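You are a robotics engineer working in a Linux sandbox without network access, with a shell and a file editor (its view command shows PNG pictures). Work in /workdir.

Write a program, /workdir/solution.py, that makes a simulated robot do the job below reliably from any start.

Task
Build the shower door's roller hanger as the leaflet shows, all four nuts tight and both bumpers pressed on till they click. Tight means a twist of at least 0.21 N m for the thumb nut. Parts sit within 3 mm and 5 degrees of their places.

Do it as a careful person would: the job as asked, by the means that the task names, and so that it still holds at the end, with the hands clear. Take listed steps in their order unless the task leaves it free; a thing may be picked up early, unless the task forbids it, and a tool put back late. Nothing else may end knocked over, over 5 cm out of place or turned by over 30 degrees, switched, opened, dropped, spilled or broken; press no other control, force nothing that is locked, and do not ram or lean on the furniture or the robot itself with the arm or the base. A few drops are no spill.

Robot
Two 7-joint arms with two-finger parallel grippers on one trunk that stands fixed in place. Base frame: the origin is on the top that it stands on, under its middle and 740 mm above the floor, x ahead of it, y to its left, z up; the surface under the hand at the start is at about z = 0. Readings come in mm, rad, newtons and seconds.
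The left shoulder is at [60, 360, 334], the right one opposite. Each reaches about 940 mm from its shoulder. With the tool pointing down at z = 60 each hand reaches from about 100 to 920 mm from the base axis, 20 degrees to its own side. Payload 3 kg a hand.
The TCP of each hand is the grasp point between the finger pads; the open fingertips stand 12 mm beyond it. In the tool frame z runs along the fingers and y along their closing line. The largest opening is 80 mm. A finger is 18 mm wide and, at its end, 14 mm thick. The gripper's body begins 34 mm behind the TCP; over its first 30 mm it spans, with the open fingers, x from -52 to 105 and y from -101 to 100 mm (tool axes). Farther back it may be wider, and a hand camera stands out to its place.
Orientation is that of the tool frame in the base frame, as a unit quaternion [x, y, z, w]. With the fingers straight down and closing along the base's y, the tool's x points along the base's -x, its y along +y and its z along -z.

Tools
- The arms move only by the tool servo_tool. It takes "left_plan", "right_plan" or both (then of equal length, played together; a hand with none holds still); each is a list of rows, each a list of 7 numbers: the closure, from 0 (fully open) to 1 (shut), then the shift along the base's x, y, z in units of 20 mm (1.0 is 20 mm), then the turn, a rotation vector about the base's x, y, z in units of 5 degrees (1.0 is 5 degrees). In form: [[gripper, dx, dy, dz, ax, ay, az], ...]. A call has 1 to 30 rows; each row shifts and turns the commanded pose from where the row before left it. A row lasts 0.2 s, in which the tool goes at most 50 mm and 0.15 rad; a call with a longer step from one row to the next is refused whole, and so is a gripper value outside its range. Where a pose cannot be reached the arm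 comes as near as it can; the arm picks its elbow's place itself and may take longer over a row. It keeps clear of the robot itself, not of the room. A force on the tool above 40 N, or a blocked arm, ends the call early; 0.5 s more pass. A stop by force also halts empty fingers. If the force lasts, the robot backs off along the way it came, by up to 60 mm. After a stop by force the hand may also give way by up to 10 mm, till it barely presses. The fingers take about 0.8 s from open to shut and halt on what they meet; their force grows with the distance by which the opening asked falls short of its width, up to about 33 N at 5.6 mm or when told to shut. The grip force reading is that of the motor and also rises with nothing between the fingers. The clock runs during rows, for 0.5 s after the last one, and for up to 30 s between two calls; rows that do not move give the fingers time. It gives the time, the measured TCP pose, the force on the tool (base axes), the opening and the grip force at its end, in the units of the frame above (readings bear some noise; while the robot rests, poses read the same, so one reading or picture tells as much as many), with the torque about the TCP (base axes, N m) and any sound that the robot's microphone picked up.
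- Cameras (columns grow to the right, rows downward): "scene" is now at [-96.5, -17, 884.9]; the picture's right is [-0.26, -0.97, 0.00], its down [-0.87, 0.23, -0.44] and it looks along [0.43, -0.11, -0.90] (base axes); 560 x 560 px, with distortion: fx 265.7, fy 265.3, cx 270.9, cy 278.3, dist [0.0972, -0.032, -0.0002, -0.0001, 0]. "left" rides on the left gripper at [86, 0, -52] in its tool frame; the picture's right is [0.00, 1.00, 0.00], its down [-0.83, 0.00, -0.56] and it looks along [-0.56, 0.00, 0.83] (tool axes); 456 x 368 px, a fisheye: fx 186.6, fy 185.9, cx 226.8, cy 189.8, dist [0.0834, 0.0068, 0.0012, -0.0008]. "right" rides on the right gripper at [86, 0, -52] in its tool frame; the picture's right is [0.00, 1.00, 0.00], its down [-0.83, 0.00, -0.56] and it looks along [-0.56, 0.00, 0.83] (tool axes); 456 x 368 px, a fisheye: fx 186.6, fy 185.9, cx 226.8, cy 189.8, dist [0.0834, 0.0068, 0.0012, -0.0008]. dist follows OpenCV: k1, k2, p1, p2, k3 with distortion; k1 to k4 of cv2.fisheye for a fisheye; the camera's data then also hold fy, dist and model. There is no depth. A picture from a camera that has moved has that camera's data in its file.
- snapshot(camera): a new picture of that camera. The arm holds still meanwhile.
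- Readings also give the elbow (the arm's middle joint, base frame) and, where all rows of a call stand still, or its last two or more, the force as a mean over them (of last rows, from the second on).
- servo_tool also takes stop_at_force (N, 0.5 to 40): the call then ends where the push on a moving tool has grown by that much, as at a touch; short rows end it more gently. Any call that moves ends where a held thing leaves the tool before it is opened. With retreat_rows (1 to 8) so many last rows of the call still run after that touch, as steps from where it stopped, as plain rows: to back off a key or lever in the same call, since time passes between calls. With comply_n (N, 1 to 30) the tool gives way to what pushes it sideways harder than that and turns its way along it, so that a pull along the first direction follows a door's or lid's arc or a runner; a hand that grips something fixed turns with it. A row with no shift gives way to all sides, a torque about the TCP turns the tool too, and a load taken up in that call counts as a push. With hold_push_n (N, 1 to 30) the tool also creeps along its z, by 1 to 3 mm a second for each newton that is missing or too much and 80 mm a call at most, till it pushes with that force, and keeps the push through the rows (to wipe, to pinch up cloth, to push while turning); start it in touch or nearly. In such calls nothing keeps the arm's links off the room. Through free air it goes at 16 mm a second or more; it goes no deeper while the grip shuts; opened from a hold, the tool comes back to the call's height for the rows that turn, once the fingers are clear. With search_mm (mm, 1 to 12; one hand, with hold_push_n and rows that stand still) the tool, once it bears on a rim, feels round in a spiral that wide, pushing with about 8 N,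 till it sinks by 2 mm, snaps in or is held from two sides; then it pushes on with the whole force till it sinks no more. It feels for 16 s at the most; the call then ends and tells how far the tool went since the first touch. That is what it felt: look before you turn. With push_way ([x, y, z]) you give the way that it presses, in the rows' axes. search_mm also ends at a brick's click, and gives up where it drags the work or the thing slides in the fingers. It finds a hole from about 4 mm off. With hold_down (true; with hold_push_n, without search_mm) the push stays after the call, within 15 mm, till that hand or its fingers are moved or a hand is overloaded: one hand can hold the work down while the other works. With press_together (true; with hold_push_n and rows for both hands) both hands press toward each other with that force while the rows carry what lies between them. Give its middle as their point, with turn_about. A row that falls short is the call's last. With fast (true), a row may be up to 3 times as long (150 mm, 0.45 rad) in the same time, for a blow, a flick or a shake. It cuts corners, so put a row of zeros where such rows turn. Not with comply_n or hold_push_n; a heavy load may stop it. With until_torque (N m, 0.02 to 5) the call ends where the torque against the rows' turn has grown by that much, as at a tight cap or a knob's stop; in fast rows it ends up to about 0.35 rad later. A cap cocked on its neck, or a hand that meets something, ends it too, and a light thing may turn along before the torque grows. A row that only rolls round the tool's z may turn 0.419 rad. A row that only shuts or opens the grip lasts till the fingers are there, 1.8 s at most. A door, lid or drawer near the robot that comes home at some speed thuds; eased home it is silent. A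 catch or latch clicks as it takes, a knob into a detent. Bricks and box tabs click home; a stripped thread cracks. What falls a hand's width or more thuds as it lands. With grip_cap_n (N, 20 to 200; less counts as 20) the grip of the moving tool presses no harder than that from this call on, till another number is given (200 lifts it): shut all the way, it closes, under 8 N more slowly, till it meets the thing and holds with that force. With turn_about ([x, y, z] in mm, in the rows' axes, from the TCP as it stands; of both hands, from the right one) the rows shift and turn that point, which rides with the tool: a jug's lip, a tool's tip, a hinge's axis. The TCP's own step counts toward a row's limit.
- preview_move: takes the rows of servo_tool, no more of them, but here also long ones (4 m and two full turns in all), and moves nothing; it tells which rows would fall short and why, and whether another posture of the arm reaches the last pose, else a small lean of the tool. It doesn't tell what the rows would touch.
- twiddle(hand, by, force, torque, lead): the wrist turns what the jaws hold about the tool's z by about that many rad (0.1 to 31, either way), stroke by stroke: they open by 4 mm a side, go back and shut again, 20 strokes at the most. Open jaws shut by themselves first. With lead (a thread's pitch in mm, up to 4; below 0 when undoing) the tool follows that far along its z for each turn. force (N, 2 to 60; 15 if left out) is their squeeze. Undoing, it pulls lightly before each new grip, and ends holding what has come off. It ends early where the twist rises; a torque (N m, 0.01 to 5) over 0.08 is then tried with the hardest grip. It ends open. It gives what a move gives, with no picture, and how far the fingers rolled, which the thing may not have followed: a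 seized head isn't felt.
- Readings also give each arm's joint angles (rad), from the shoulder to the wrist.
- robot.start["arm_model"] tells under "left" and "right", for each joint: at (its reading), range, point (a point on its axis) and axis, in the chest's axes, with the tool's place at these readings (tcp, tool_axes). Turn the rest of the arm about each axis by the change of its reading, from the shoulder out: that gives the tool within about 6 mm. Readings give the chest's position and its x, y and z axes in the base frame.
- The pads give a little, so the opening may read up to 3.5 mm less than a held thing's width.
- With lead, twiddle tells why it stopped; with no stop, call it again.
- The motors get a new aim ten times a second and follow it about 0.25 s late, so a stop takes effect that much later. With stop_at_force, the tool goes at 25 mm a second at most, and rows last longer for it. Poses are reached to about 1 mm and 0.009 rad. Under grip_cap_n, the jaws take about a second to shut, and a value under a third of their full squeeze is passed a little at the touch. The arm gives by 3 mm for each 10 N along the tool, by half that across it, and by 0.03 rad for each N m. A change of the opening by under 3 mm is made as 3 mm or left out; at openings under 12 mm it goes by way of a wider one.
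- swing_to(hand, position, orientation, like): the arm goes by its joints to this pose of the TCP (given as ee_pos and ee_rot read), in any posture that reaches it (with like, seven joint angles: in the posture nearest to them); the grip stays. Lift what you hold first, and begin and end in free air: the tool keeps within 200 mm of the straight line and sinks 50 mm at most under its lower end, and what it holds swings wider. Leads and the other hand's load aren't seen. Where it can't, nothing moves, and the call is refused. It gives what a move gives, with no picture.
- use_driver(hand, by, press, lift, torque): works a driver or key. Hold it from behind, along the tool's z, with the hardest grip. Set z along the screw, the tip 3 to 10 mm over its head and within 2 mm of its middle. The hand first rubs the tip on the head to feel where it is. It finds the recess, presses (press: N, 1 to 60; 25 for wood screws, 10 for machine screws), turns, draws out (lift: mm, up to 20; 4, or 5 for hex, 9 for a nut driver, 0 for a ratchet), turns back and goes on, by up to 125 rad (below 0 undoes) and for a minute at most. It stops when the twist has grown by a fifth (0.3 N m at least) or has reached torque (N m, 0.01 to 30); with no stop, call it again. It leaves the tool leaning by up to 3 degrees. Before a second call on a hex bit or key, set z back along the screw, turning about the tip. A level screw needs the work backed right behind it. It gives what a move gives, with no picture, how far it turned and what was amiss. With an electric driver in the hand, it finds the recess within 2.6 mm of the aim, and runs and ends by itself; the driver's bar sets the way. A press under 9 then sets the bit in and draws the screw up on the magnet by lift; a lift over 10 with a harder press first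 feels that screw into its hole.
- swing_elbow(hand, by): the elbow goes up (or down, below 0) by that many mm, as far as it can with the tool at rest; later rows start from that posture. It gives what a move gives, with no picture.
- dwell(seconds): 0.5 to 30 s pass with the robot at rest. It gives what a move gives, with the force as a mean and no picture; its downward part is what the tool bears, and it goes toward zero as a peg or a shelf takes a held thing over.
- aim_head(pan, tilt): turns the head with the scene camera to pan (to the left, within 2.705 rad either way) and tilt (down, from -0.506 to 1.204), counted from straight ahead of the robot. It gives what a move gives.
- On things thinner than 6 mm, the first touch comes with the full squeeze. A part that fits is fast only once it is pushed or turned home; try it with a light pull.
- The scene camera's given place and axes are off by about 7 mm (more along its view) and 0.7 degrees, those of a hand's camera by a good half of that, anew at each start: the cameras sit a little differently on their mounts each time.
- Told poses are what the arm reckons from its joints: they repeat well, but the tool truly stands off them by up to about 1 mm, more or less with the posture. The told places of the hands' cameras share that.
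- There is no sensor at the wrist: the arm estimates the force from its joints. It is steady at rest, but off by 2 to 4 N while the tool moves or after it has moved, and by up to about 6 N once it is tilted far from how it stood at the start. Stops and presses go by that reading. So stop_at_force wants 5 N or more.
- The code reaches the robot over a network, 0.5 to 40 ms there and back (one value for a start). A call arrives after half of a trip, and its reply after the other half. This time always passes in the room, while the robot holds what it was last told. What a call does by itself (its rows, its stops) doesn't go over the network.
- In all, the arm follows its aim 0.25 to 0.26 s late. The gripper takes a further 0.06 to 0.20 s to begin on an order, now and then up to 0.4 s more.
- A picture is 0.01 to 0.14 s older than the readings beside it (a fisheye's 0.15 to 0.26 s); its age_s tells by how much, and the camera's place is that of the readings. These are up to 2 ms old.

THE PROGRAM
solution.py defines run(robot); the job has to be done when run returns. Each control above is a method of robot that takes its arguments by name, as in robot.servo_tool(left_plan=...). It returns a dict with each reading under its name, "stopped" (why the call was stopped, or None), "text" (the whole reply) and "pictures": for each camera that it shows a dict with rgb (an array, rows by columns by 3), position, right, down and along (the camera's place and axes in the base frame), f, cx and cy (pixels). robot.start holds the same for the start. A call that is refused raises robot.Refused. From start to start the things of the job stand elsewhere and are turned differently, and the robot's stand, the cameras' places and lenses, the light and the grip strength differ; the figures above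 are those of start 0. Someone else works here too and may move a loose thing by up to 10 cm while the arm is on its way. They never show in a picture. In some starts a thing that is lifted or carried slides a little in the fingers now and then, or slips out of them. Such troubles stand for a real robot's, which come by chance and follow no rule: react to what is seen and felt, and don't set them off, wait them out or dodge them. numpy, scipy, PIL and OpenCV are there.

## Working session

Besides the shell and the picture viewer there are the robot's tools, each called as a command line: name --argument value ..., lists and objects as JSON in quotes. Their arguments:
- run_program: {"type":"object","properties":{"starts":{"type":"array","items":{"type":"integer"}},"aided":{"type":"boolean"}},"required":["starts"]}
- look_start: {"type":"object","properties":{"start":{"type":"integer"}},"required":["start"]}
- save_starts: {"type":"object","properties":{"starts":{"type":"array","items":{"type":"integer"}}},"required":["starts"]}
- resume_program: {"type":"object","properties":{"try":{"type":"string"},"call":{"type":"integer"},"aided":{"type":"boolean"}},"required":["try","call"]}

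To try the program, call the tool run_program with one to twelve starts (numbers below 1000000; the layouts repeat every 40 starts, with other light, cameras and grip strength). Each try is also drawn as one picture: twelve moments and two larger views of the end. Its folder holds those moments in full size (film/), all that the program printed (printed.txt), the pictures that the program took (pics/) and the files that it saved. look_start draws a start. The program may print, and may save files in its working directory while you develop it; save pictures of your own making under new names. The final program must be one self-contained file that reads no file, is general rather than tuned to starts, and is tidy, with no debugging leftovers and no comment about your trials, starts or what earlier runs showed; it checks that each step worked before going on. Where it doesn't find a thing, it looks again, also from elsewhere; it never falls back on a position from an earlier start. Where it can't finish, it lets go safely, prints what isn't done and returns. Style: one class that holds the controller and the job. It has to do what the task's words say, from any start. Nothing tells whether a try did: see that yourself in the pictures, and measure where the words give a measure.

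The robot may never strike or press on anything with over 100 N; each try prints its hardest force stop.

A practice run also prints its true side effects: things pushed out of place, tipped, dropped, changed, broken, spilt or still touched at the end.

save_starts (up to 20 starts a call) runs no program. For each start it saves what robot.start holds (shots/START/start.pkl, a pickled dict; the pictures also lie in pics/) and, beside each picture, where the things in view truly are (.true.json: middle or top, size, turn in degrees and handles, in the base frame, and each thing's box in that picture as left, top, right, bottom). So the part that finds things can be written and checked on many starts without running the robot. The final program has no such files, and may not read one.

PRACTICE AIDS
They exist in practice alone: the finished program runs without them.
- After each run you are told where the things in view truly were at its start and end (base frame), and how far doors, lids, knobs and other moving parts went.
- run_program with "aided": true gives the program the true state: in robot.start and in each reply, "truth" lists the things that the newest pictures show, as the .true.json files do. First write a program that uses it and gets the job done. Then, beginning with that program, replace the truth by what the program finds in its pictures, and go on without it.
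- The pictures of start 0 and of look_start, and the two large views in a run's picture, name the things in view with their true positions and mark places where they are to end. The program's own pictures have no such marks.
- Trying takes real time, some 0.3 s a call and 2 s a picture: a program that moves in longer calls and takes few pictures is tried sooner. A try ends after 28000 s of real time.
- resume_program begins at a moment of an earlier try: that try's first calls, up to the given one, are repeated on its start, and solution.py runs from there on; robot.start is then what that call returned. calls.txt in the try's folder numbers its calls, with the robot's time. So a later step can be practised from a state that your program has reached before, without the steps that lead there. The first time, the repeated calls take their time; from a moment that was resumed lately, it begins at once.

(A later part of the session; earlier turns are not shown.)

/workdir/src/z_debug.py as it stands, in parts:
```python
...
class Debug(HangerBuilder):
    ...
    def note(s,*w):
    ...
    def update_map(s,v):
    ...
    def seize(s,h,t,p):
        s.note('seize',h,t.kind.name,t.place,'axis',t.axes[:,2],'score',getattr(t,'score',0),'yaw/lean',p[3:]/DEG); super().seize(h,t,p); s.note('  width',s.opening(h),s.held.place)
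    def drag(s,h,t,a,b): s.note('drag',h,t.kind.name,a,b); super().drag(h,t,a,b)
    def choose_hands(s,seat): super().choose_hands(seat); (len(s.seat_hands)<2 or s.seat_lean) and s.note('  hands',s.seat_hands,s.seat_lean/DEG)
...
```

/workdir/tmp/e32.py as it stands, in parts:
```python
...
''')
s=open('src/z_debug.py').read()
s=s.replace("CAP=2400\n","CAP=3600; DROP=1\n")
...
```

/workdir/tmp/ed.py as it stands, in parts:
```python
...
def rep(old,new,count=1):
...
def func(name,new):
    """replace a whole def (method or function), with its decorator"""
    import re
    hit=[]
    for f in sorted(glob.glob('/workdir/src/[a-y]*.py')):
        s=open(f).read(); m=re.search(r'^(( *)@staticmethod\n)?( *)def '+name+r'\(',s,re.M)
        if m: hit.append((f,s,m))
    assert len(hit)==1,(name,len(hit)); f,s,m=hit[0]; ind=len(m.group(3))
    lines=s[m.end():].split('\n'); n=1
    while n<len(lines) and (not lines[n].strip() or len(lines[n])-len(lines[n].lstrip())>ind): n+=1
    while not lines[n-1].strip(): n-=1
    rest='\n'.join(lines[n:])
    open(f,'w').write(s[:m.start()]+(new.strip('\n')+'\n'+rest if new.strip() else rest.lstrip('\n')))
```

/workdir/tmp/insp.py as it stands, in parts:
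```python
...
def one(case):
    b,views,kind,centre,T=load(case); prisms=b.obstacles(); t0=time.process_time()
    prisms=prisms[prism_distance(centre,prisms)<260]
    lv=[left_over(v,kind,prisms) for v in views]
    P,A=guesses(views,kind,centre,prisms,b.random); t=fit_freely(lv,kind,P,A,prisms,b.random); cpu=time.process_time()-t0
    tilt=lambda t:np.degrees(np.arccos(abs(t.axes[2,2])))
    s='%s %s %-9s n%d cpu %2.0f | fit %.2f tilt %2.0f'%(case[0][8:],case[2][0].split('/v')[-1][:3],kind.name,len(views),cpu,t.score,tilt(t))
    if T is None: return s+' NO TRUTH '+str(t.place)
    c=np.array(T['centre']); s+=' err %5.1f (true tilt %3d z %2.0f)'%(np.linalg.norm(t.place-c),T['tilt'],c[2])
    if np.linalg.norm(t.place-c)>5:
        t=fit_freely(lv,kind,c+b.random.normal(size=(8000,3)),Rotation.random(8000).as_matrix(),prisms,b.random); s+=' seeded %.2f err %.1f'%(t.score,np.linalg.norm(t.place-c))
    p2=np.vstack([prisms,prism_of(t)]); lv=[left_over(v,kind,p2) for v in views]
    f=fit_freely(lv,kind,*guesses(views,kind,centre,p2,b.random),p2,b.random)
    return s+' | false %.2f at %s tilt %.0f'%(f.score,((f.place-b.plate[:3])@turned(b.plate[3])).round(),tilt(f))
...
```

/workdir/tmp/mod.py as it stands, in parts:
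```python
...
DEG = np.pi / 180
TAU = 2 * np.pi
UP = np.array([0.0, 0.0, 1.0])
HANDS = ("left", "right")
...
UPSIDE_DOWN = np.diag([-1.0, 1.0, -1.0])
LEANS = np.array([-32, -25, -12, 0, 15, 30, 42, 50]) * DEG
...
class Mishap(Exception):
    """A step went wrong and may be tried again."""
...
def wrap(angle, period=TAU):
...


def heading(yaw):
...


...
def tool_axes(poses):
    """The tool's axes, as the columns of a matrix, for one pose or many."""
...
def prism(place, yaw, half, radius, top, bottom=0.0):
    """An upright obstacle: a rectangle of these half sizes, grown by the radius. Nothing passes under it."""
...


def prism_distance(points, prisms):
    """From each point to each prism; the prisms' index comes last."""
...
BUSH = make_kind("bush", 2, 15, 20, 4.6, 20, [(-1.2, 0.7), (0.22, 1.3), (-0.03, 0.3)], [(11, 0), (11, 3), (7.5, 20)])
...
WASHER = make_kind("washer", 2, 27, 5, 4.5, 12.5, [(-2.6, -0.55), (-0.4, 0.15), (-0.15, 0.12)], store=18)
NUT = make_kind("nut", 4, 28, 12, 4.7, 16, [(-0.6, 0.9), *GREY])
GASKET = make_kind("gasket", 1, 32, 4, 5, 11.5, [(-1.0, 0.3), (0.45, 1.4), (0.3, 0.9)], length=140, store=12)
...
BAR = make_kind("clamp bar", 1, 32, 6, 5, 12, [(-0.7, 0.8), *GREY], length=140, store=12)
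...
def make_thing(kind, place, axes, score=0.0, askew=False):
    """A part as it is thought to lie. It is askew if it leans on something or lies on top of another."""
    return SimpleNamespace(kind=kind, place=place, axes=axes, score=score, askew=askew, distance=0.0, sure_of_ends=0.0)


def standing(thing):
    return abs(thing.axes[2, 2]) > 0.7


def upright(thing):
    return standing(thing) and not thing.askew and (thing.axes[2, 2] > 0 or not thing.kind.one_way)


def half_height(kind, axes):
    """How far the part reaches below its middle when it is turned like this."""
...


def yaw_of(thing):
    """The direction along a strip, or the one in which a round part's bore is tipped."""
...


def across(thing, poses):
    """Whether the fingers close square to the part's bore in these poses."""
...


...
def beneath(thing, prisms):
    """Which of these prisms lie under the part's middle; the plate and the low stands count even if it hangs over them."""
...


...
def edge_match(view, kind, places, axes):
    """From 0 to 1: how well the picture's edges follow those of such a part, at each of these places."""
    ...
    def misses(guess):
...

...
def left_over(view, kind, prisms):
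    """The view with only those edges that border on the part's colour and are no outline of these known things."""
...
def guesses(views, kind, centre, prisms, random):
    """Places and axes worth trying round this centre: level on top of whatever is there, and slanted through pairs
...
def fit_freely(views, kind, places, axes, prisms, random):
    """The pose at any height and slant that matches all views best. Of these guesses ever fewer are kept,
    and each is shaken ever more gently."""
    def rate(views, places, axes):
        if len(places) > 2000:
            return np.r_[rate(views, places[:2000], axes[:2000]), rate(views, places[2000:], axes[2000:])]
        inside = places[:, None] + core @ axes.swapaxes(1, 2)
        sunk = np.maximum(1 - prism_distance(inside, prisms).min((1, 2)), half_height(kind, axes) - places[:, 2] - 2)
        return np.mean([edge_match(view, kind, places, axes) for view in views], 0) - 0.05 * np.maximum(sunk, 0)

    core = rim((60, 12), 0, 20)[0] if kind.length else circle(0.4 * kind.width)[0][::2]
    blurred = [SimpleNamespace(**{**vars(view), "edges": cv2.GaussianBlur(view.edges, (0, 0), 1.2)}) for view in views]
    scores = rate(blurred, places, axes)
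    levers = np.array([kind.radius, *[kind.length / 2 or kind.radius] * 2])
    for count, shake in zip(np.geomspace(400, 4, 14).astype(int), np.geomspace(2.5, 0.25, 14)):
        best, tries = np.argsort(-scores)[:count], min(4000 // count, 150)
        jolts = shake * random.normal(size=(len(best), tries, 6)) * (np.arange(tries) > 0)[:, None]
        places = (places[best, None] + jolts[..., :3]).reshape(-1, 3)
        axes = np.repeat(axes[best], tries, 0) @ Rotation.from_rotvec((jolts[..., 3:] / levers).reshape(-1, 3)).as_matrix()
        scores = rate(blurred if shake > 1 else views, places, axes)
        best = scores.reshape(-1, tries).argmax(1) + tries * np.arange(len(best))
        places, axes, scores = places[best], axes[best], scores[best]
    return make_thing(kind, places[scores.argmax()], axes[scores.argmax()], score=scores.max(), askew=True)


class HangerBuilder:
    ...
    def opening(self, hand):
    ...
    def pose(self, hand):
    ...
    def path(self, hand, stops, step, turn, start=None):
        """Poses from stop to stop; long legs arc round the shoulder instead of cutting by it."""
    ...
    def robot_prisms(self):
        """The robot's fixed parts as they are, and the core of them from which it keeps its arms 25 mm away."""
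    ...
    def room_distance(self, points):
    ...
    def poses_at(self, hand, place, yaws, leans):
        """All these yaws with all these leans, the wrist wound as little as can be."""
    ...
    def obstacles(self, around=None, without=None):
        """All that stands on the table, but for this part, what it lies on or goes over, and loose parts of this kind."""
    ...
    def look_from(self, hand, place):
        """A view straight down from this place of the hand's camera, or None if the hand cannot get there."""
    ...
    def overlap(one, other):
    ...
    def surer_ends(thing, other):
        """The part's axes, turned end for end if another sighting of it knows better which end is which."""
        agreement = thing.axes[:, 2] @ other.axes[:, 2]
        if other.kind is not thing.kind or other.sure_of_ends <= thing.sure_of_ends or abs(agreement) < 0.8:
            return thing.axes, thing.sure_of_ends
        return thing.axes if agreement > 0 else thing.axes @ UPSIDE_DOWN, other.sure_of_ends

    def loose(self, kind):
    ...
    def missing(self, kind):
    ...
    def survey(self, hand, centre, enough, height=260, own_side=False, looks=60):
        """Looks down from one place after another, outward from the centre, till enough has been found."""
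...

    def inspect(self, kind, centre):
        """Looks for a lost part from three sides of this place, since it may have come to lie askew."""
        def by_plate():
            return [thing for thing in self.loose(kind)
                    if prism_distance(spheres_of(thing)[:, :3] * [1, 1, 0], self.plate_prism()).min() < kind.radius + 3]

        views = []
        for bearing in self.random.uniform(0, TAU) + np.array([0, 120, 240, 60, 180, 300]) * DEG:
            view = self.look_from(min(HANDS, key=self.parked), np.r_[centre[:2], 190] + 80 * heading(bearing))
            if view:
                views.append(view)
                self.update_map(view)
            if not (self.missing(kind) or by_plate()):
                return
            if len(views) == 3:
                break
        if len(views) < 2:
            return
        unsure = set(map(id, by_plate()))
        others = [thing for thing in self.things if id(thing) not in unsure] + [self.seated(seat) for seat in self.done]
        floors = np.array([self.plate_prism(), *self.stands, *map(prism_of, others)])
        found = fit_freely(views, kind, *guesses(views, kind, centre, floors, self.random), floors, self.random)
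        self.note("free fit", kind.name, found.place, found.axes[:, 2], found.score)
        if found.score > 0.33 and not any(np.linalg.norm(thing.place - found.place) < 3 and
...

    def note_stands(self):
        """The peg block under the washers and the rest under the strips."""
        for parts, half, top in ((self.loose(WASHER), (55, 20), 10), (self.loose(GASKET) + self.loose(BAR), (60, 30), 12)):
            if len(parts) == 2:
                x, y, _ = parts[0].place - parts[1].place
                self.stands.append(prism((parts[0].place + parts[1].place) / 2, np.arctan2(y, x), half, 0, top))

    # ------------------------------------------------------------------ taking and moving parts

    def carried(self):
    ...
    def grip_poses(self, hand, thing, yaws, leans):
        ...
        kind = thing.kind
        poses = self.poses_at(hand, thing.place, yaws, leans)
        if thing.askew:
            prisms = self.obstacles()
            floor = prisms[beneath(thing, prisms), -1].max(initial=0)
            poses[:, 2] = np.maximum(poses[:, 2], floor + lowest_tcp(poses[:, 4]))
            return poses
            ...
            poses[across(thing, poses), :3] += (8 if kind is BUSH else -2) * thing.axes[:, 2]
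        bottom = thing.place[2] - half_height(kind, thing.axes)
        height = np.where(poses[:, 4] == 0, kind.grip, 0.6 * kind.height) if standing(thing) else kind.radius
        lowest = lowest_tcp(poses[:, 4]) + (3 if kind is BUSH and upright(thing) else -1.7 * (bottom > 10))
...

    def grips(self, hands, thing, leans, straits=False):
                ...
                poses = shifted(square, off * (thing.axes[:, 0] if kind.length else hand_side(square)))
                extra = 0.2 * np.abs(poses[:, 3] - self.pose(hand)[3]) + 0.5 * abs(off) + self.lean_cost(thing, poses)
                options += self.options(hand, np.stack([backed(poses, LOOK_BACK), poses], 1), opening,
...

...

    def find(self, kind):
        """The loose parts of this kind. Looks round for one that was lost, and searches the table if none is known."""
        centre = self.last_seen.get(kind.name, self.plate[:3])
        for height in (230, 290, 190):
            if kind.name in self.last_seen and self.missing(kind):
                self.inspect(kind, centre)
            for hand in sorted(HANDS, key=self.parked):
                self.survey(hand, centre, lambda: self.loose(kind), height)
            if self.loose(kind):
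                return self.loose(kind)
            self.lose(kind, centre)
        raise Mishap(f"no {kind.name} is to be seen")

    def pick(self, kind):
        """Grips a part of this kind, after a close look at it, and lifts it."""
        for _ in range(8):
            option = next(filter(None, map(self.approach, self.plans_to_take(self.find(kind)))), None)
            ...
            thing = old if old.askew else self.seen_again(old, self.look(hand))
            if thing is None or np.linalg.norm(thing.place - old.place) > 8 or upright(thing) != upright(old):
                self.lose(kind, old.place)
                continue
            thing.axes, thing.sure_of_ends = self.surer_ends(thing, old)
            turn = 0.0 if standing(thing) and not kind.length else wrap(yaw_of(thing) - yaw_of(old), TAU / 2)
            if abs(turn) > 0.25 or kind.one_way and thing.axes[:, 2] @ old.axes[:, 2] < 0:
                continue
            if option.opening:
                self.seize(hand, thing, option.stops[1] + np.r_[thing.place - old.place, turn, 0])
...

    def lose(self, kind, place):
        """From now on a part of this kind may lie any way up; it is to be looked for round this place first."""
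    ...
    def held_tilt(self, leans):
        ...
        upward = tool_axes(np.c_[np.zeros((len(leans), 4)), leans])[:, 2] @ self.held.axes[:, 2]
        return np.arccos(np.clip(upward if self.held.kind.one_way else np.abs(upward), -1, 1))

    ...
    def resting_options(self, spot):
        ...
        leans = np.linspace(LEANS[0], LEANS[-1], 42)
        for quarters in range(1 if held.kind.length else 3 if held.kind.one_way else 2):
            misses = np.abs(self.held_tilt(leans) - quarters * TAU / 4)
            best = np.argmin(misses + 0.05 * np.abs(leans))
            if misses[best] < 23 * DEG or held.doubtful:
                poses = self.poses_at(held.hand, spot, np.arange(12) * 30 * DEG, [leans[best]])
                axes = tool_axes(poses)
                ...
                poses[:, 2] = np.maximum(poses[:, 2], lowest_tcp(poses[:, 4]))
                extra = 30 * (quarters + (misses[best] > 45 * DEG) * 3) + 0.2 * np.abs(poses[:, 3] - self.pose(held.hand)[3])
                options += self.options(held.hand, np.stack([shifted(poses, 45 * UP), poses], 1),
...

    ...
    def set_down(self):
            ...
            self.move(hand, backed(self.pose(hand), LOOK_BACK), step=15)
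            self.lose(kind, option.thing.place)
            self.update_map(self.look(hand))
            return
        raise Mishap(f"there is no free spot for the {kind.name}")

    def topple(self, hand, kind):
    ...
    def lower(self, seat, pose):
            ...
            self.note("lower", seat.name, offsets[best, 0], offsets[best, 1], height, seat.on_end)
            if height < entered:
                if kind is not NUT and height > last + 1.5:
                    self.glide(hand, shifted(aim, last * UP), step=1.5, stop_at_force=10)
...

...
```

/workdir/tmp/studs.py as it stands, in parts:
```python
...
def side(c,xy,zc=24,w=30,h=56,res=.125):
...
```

```bash
cd /workdir && cat > tmp/e35.py <<'EOF'
import sys; sys.path.insert(0,'tmp')
from ed import *
rep('askew=askew, distance=0.0,','askew=askew, distance=np.inf,')
rep('''        return np.mean([edge_match(view, kind, places, axes) for view in views], 0) - 0.05 * np.maximum(sunk, 0)
''','''        slant = np.linalg.norm(axes[:, :2, 2], axis=1) * (kind is WASHER)
        return np.mean([edge_match(view, kind, places, axes) for view in views], 0) - 0.05 * np.maximum(sunk, 0) - 0.2 * slant
''')
rep('''    and each is shaken ever more gently."""''','''    and each is shaken ever more gently. A dark washer on its edge looks like any streak, so it must match better."""''')
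rep('''    return make_thing(kind, places[scores.argmax()], axes[scores.argmax()], score=scores.max(), askew=True)''',
'''    place, axes = places[scores.argmax()], axes[scores.argmax()]
    return make_thing(kind, place, axes if axes[2, 2] > 0 or kind.one_way else axes @ UPSIDE_DOWN, scores.max(), askew=True)''')
func('inspect','''
    def inspect(self, kind, centre):
        """Looks for a lost part from three sides of this place, since it may have come to lie askew."""
        prisms, views = self.obstacles(), []
        for bearing in self.random.uniform(0, TAU) + np.array([0, 120, 240, 60, 180, 300]) * DEG:
            view = len(views) < 3 and self.look_from(min(HANDS, key=self.parked), np.r_[centre[:2], 190] + 80 * heading(bearing))
            if view:
                views.append(view)
                self.update_map(view)
        if len(views) < 2:
            return
        places, axes = guesses(views, kind, centre, prisms, self.random)
        free = np.minimum(self.room_distance(places), prism_distance(places, self.robot_prisms()[0]).min(1)) > 15
        found = fit_freely([left_over(view, kind, prisms) for view in views], kind, places[free], axes[free], prisms, self.random)
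        self.note("free fit", kind.name, found.place, found.axes[:, 2], found.score)
        seen_so = any(np.linalg.norm(thing.place - found.place) < 3.5 and abs(thing.axes[:, 2] @ found.axes[:, 2]) > 0.98
                      for thing in self.loose(kind))
        if found.score > (0.29 if self.missing(kind) else 0.35) and not seen_so:
            self.things = [thing for thing in self.things if not self.overlap(thing, found)] + [found]
''')
func('note_stands','''
    def note_stands(self):
        """The block with the pegs under the washers, and the rest under the strips."""
        for parts, half, top in ((self.loose(WASHER), (55, 20), 8), (self.loose(GASKET) + self.loose(BAR), (60, 30), 12)):
            if len(parts) == 2:
                x, y, _ = parts[0].place - parts[1].place
                self.stands.append(prism((parts[0].place + parts[1].place) / 2, np.arctan2(y, x), half, 0, top))
        self.stands += [prism(thing.place, 0, (0, 0), 8.5, WASHER.store, 8) for thing in self.loose(WASHER)]
''')
rep('''            floor = prisms[beneath(thing, prisms), -1].max(initial=0)
''','''            floor = prisms[beneath(thing, prisms), -1].max(initial=max(bottom - 1.5, 0))
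''')
rep('''        poses = self.poses_at(hand, thing.place, yaws, leans)
        if thing.askew:''','''        poses = self.poses_at(hand, thing.place, yaws, leans)
        bottom = thing.place[2] - half_height(kind, thing.axes)
        if thing.askew:''')
rep('''        bottom = thing.place[2] - half_height(kind, thing.axes)
        height = np.where''','''        height = np.where''')
func('find','''
    def find(self, kind):
        """The loose parts of this kind. Looks round for one that was lost, and searches the table if none is known."""
        centre = self.last_seen.get(kind.name, self.plate[:3])
        if kind.name in self.last_seen and self.missing(kind):
            self.inspect(kind, centre)
        for height in (230, 290, 190):
            if kind.name in self.astray and not self.loose(kind):
                self.inspect(kind, self.plate[:3])
            for hand in sorted(HANDS, key=self.parked):
                self.survey(hand, centre, lambda: self.loose(kind), height)
            if self.loose(kind):
                return self.loose(kind)
            self.astray.add(kind.name)
        raise Mishap(f"no {kind.name} is to be seen")
''')
rep('''            if thing is None or np.linalg.norm(thing.place - old.place) > 8 or upright(thing) != upright(old):
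                self.lose(kind, old.place)
                continue
            thing.axes, thing.sure_of_ends = self.surer_ends(thing, old)
            turn = 0.0 if standing(thing) and not kind.length else wrap(yaw_of(thing) - yaw_of(old), TAU / 2)
            if abs(turn) > 0.25 or kind.one_way and thing.axes[:, 2] @ old.axes[:, 2] < 0:
                continue
''','''            if thing is None or np.linalg.norm(thing.place - old.place) > 8:
                self.things = [other for other in self.things if not self.overlap(other, old)]
                self.lose(kind, old.place)
                continue
            thing.axes, thing.sure_of_ends = self.surer_ends(thing, old)
            turn = 0.0 if standing(thing) and not kind.length else wrap(yaw_of(thing) - yaw_of(old), TAU / 2)
            if abs(turn) > 0.25 or thing.axes[:, 2] @ old.axes[:, 2] < 0.7:
                continue
''')
rep('''        if other.kind is not thing.kind or other.sure_of_ends <= thing.sure_of_ends or abs(agreement) < 0.8:''',
'''        if other.kind is not thing.kind or thing.kind is BUSH or other.sure_of_ends < thing.sure_of_ends or abs(agreement) < 0.7:''')
# sided parts
rep('''def standing(thing):
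''','''def sided(kind):
    """Whether the part has a right way up. A nut's two faces look alike, but its thread catches from one only."""
    return kind.one_way or kind is NUT


def steady_within(kind, on_side):
    """How far askew the part may be let go and still come to rest on its end, or on its side."""
    on_end = np.arctan2(kind.rings[0, 0], kind.height / 2)
    return 0.6 * (TAU / 4 - on_end if on_side else on_end)


def standing(thing):
''')
rep('(thing.axes[2, 2] > 0 or not thing.kind.one_way)','(thing.axes[2, 2] > 0 or not sided(thing.kind))')
rep('upward if self.held.kind.one_way else','upward if sided(self.held.kind) else')
func('lean_cost','''
    @staticmethod
    def lean_cost(thing, poses):
        """Parts are best taken from above, unless a lean leaves the wrist room to tip one over that is not upright."""
        from_above, square = 2 * np.abs(poses[:, 4]), across(thing, poses)
        if upright(thing) or thing.askew:
            return from_above + 3 * ~square
        down, up = poses[:, 4] - LEANS[0], LEANS[-1] - poses[:, 4]
        if sided(thing.kind) and not standing(thing):
            toward_top = -tool_axes(poses)[..., 1] @ np.cross(thing.axes[:, 2], UP)
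            short = np.arccos(thing.axes[2, 2]) - np.where(toward_top > 0, down, up)
        else:
            short = TAU / 4 - np.maximum(down, up)
        enough = short < steady_within(thing.kind, standing(thing)) - DEG
        return np.where(square & enough, 6 * short, 20 + from_above + 3 * ~square)
''')
rep('''3 if held.kind.one_way else 2):''','''3 if sided(held.kind) else 2):''')
rep('''            if misses[best] < 23 * DEG or held.doubtful:
''','''            steady = misses[best] < steady_within(held.kind, quarters == 1)
            if steady or held.doubtful:
''')
rep('30 * (quarters + (misses[best] > 45 * DEG) * 3) +','30 * quarters + 90 * (not steady) +')
rep('''            self.lose(kind, option.thing.place)
            self.update_map''','''            self.lose(kind, option.thing.place)
            if kind is NUT and not on_edge:
                option.thing.sure_of_ends = 1.0
                self.things.append(option.thing)
            self.update_map''')
rep('''            if height < entered:
''','''            if kind is NUT and height < 3:
                self.held.axes = self.held.axes @ UPSIDE_DOWN
                raise Mishap("the nut does not catch the thread, it is upside down")
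            if height < entered:
''')
s=open('src/z_debug.py').read()
s=s.replace("super().seize(h,t,p); s.note('  width',s.opening(h),s.held.place)","\n        try: super().seize(h,t,p)\n        finally: s.note('  width',s.opening(h),s.held and s.held.place,s.pose(h)[2]-p[2])")
s=s.replace("p[3:]/DEG); \n","p[3:]/DEG,'askew'*t.askew)\n")
open('src/z_debug.py','w').write(s)
s=open('tmp/insp.py').read()
s=s.replace("P,A=guesses(views,kind,centre,prisms,b.random); t=","G=lambda p:(lambda P,A:(lambda f:(P[f],A[f]))(np.minimum(b.room_distance(P), prism_distance(P, b.robot_prisms()[0]).min(1)) > 15))(*guesses(views,kind,centre,p,b.random))\n    P,A=G(prisms); t=").replace("*guesses(views,kind,centre,p2,b.random)","*G(p2)")
open('tmp/insp.py','w').write(s)
EOF
python3 tmp/e35.py; ./mk.sh; cd tmp; OMP_NUM_THREADS=1 OPENBLAS_NUM_THREADS=1 timeout 570 python3 insp.py 026 | cut -c5-
```

```text
1868 solution.py
start20 015 bush      n3 cpu  6 | fit 0.52 tilt  1 err   1.1 (true tilt   0 z 18) | false 0.16 at [30. 84. 34.] tilt 22
start20 026 bush      n3 cpu  6 | fit 0.46 tilt  1 err   1.3 (true tilt   0 z 18) | false 0.15 at [ 66. 200.  10.] tilt 54
start20 034 roller    n3 cpu 13 | fit 0.50 tilt  2 err   1.6 (true tilt 180 z 16) | false 0.12 at [ 3.  4. 35.] tilt 11
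start20 042 roller    n3 cpu 13 | fit 0.54 tilt  1 err   1.2 (true tilt 180 z 16) | false 0.21 at [197. -74.  46.] tilt 59
start20 050 washer    n3 cpu  6 | fit 0.37 tilt  0 err   1.9 (true tilt   0 z 11) | false 0.20 at [97.  6. 13.] tilt 0
start20 084 washer    n2 cpu  3 | fit 0.48 tilt  0 err   0.5 (true tilt   0 z 11) | false 0.12 at [162. 450.   8.] tilt 1
start20 135 washer    n2 cpu  3 | fit 0.48 tilt  0 err   0.6 (true tilt   0 z 11) | false 0.12 at [ 86. 417.  12.] tilt 0
start3 017 bush      n3 cpu  6 | fit 0.48 tilt  1 err   0.7 (true tilt   0 z 18) | false 0.15 at [-12.  43.  32.] tilt 14
start3 021 bush      n3 cpu  6 | fit 0.52 tilt  2 err   1.1 (true tilt   0 z 18) | false 0.17 at [-13.  35.  32.] tilt 11
start34 028 roller    n3 cpu 14 | fit 0.62 tilt  1 err   1.1 (true tilt   0 z 16) | false 0.12 at [37.  6. 26.] tilt 0
start34 046 washer    n3 cpu  5 | fit 0.38 tilt  0 err   0.3 (true tilt   0 z 11) | false 0.21 at [157. -93.  12.] tilt 0
start34 050 washer    n2 cpu  4 | fit 0.44 tilt  6 err   0.8 (true tilt   0 z 11) | false 0.21 at [194.  19.  12.] tilt 0
start34 059 washer    n3 cpu  5 | fit 0.33 tilt  1 err   0.5 (true tilt   0 z 11) | false 0.17 at [ 95. 108.  13.] tilt 0
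start7 021 bush      n3 cpu  6 | fit 0.53 tilt  1 err   1.4 (true tilt   0 z 18) | false 0.18 at [-12. -22.  33.] tilt 25
start7 032 roller    n3 cpu 14 | fit 0.45 tilt  1 err   1.4 (true tilt 180 z 16) | false 0.12 at [ -9. -94.  47.] tilt 80
start7 040 roller    n3 cpu 14 | fit 0.51 tilt  0 err   1.2 (true tilt   0 z 16) | false 0.11 at [-44.   7.  26.] tilt 0
start7 048 washer    n2 cpu  4 | fit 0.48 tilt  1 err   1.2 (true tilt   0 z 11) | false 0.19 at [119. -42.  13.] tilt 0
start7 057 washer    n3 cpu  6 | fit 0.54 tilt  1 err   1.7 (true tilt   0 z 11) | false 0.16 at [-14.  -2.  19.] tilt 0
start7 064 washer    n3 cpu  6 | fit 0.42 tilt 28 err   0.5 (true tilt  26 z  8) | false 0.22 at [118. -45.  12.] tilt 0
start7 074 nut       n3 cpu  6 | fit 0.49 tilt 22 err   1.1 (true tilt  24 z 19) | false 0.19 at [37.  2. 21.] tilt 71
start7 085 nut       n3 cpu  6 | fit 0.38 tilt  3 err   1.3 (true tilt   0 z 14) | false 0.22 at [188.  99.  55.] tilt 55
start7 095 gasket    n3 cpu 16 | fit 0.53 tilt  1 err   0.4 (true tilt   0 z 41) | false 0.18 at [-33. -20.  41.] tilt 9
start7 105 sleeve    n3 cpu  4 | fit 0.44 tilt 10 err   1.5 (true tilt   0 z 17) | false 0.15 at [-156.   65.   17.] tilt 45
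start7 121 clamp bar n3 cpu 15 | fit 0.35 tilt 18 err   0.9 (true tilt  21 z 26) | false 0.20 at [ 3.  1. 54.] tilt 58
start7 131 nut       n3 cpu  6 | fit 0.40 tilt  2 err   1.4 (true tilt   0 z 14) | false 0.25 at [202.  45.  39.] tilt 54
start7 135 nut       n3 cpu  6 | fit 0.39 tilt  4 err   0.9 (true tilt   0 z 14) | false 0.16 at [-24.  13.  40.] tilt 86
start7 146 nut       n3 cpu  6 | fit 0.52 tilt  2 err   1.2 (true tilt 180 z 14) | false 0.16 at [  7. -24.  27.] tilt 24
```

```bash
cd /workdir; ls; wc -l src/*.py; cat mk.sh; cat src/z_debug.py
```

```text
base.py
cam.py
ex1.py
ex2.py
ex3.py
ex4.py
ex5.py
ex6.py
mk.sh
pics
runs
shots
solution.py
src
start0
tmp
   132 src/a0_head.py
   138 src/a1_shapes.py
   273 src/a2_vision.py
   228 src/b0_motion.py
   199 src/c0_plan.py
   263 src/d0_look.py
   302 src/e0_handle.py
   247 src/f0_job.py
     2 src/y0_run.py
    84 src/z_debug.py
  1868 total
#!/bin/bash
# mk.sh [final]
export LC_ALL=C; cd /workdir
if [ "$1" = final ]; then cat src/[a-y]*.py > solution.py; else cat src/[a-z]*.py > solution.py; fi
python3 -m pyflakes solution.py 2>/dev/null | head; python3 -c "import solution" && wc -l solution.py


import pickle,time,traceback,sys
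np.set_printoptions(suppress=True,linewidth=200,precision=2)
NAMES={'axle bush':'bush','door roller':'roller','thick washer':'washer','thumb nut':'nut','pane sleeve':'sleeve','end bumper':'bumper','gasket strip':'gasket','clamp bar':'clamp bar'}
CAP=3600; DROP=1
class Spy:
    def __init__(s,robot,log): s.r=robot; s.start=robot.start; s.Refused=robot.Refused; s.log=log; s.n=0; s.prev=0; s.last=None; s.t=0
    def __getattr__(s,name):
        def f(**k):
            s.n+=1
            if s.t>CAP: raise TimeoutError('cap')
            try: r=getattr(s.r,name)(**k)
            except s.Refused as e: s.log('REFUSED',name,str(e)[:200]); raise
            s.t=r.get('t',s.t)
            if name=='preview_move':
                s.prev+=1
                if 'fall short' in r['text']: s.log('  preview',list(k)[0][:5],r['text'][:170].replace('\n',' '))
            elif name=='snapshot': s.last=r
            else:
                if name[:5]=='swing': s.log(name,k['hand'],r[k['hand']+'_elbow'],r['stopped'])
                if r.get('stopped') and not('until_torque' in k or 'stop_at_force' in k and 'as was asked' in r['stopped']): s.log('STOPPED',name,r['stopped'][:100],'t',r['t'],*([r[h+k] for h in HANDS for k in ('_ee_pos','_wrist_force','_elbow')] if name!='twiddle' else []))
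                if 'heard' in r['text']: s.log('SOUND',[l for l in r['text'].split('\n') if 'heard' in l])
            return r
        return f
class Debug(HangerBuilder):
    def __init__(s,robot):
        s.f=open('log.txt','w'); s.k=0; s.dropped=set(); s.recent=[]; s.rng=np.random.default_rng(int(abs(sum(robot.start['left_ee_pos'])*10+robot.start['pictures']['scene']['f']*1000))); super().__init__(Spy(robot,s.note))
    def note(s,*w):
        print('%.0f #%d'%(s.reading['t'],s.robot.n),*[round(float(x),2) if isinstance(x,(float,np.floating)) else x for x in w],file=s.f,flush=True)
    def look(s,c):
        v=super().look(c); r=s.robot.last; s.k+=1; who=sys._getframe(1).f_code.co_name; v.k=s.k; v.truth=r.get('truth') or []; s.recent=s.recent[-2:]+[v]
        flat=lambda t:None if t is None else {k:(x.name if k=='kind' else x) for k,x in vars(t).items()}
        pickle.dump(dict(pictures={c:r['pictures'][c]},truth=v.truth,reading={k:x for k,x in s.reading.items() if k.startswith(c) or k=='t'},err=s.camera_error[c],table=v.table,plate=s.plate,leaflet=s.leaflet,held=flat(s.held),done=len(s.done),who=who,astray=set(s.astray),stands=s.stands,things=[flat(t) for t in s.things]),open('v%03d_%s.pkl'%(s.k,who),'wb'))
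        if s.held and v.truth:
            C=s.carried(); T=[t for t in v.truth if NAMES.get(t['name'])==C.kind.name]
            if T: t=min(T,key=lambda t:np.linalg.norm(t['centre']-C.place)); s.note('  v%d'%s.k,who,'in hand: truth-belief (tool)',(t['centre']-C.place)@s.axes(c),'tilt',t['tilt'])
        return v
    def update_map(s,v):
        t0=time.process_time(); super().update_map(v)
        s.note('  v%d map'%v.k,v.place.round(),' '.join('%s%d'%(k.name[:3],len(s.loose(k))) for k in KINDS),'cpu',time.process_time()-t0)
    def calibrate(s,h): super().calibrate(h); s.note('cal',h,s.camera_error[h],s.plate)
    def seize(s,h,t,p):
        s.note('seize',h,t.kind.name,t.place,'axis',t.axes[:,2],'score',getattr(t,'score',0),'yaw/lean',p[3:]/DEG,'askew'*t.askew)
        try: super().seize(h,t,p)
        finally: s.note('  width',s.opening(h),s.held and s.held.place,s.pose(h)[2]-p[2])
    def drag(s,h,t,a,b): s.note('drag',h,t.kind.name,a,b); super().drag(h,t,a,b)
    def choose_hands(s,seat): super().choose_hands(seat); (len(s.seat_hands)<2 or s.seat_lean) and s.note('  hands',s.seat_hands,s.seat_lean/DEG)
    def face_seat(s,seat,hands):
        r=super().face_seat(seat,hands)
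        if DROP and s.held and seat.name not in s.dropped and s.rng.random()<(0.5 if seat.kind is BUSH else 1):
            s.dropped.add(seat.name); h=s.held.hand; kind=s.held.kind
            for _ in range(6):
                t=s.seated(seat).place+s.rng.normal(size=3)*12 if s.rng.random()<0.35 else s.on_plate([s.rng.uniform(-58,58),s.rng.uniform(-120,120)*(0.6 if kind.length else 1),0])
                p=s.pose(h); p[:2]=t[:2]; p[3]+=s.rng.normal()*0.25
                if s.travel(h,[p],s.opening(h),False): break
            s.note('TESTDROP',kind.name,(s.pose(h)[:3]-s.plate[:3])@turned(s.plate[3])); s.release(20); s.call('dwell',seconds=1); s.lose(kind,s.pose(h)[:3]); raise Mishap('test drop')
        return r
    def inspect(s,kind,centre):
        k0=s.k; super().inspect(kind,centre); seen=[]
        for v in s.recent[-(s.k-k0):] if s.k>k0 else []:
            for t in v.truth:
                c=np.array(t['centre'])
                if NAMES.get(t['name'])!=kind.name or np.linalg.norm((c-centre)[:2])>200 or any(np.linalg.norm(c-x)<4 for x in seen) or any(np.linalg.norm(s.seated(d).place-c)<5 for d in s.done if d.kind is kind): continue
                seen.append(c); n=min(s.loose(kind),key=lambda x:np.linalg.norm(x.place-c),default=None); e=999 if n is None else np.linalg.norm(n.place-c)
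                s.note('INSPECT v%d-%d'%(k0+1,s.k),kind.name,'true on plate',((c-s.plate*[1,1,0,0]@np.eye(4)[:,:3])@turned(s.plate[3])).round(),'tilt',t['tilt'],'err',e,n is not None and ('askew' if n.askew else 'plain','%.0f'%np.degrees(np.arccos(np.clip(n.axes[2,2],-1,1))),round(float(n.score),2)))
                if e>6 and s.k-k0>1 and DROP and s.missing(kind):
                    f=fit_freely(s.recent[-(s.k-k0):],kind,c+s.rng.normal(size=(20000,3)),Rotation.random(20000).as_matrix(),np.array([s.plate_prism()]),s.rng)
                    s.note('  INJECT',f.place-c,f.axes[:,2],f.score); s.things=[x for x in s.things if not s.overlap(x,f)]+[f]
    def set_down(s): s.note('set_down'); super().set_down()
    def mount(s,seat):
        s.note('=====',seat.name)
        try: super().mount(seat)
        except Mishap as e: s.note('MISHAP',e); raise
def run(robot):
    global print
    b=Debug(robot)
    if DROP:
        import builtins
        print=lambda *w,**k: None if 'test drop' in str(w[0]) else builtins.print(*w,**k)
    try: b.build()
    except TimeoutError: print('CAP at',SEATS[len(b.done)].name)
    except Exception: print(traceback.format_exc()[-600:]); b.note(traceback.format_exc())
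    print('t',b.reading['t'],'calls',b.robot.n,'previews',b.robot.prev,'looks',b.k,'cpu',round(time.process_time()))
```

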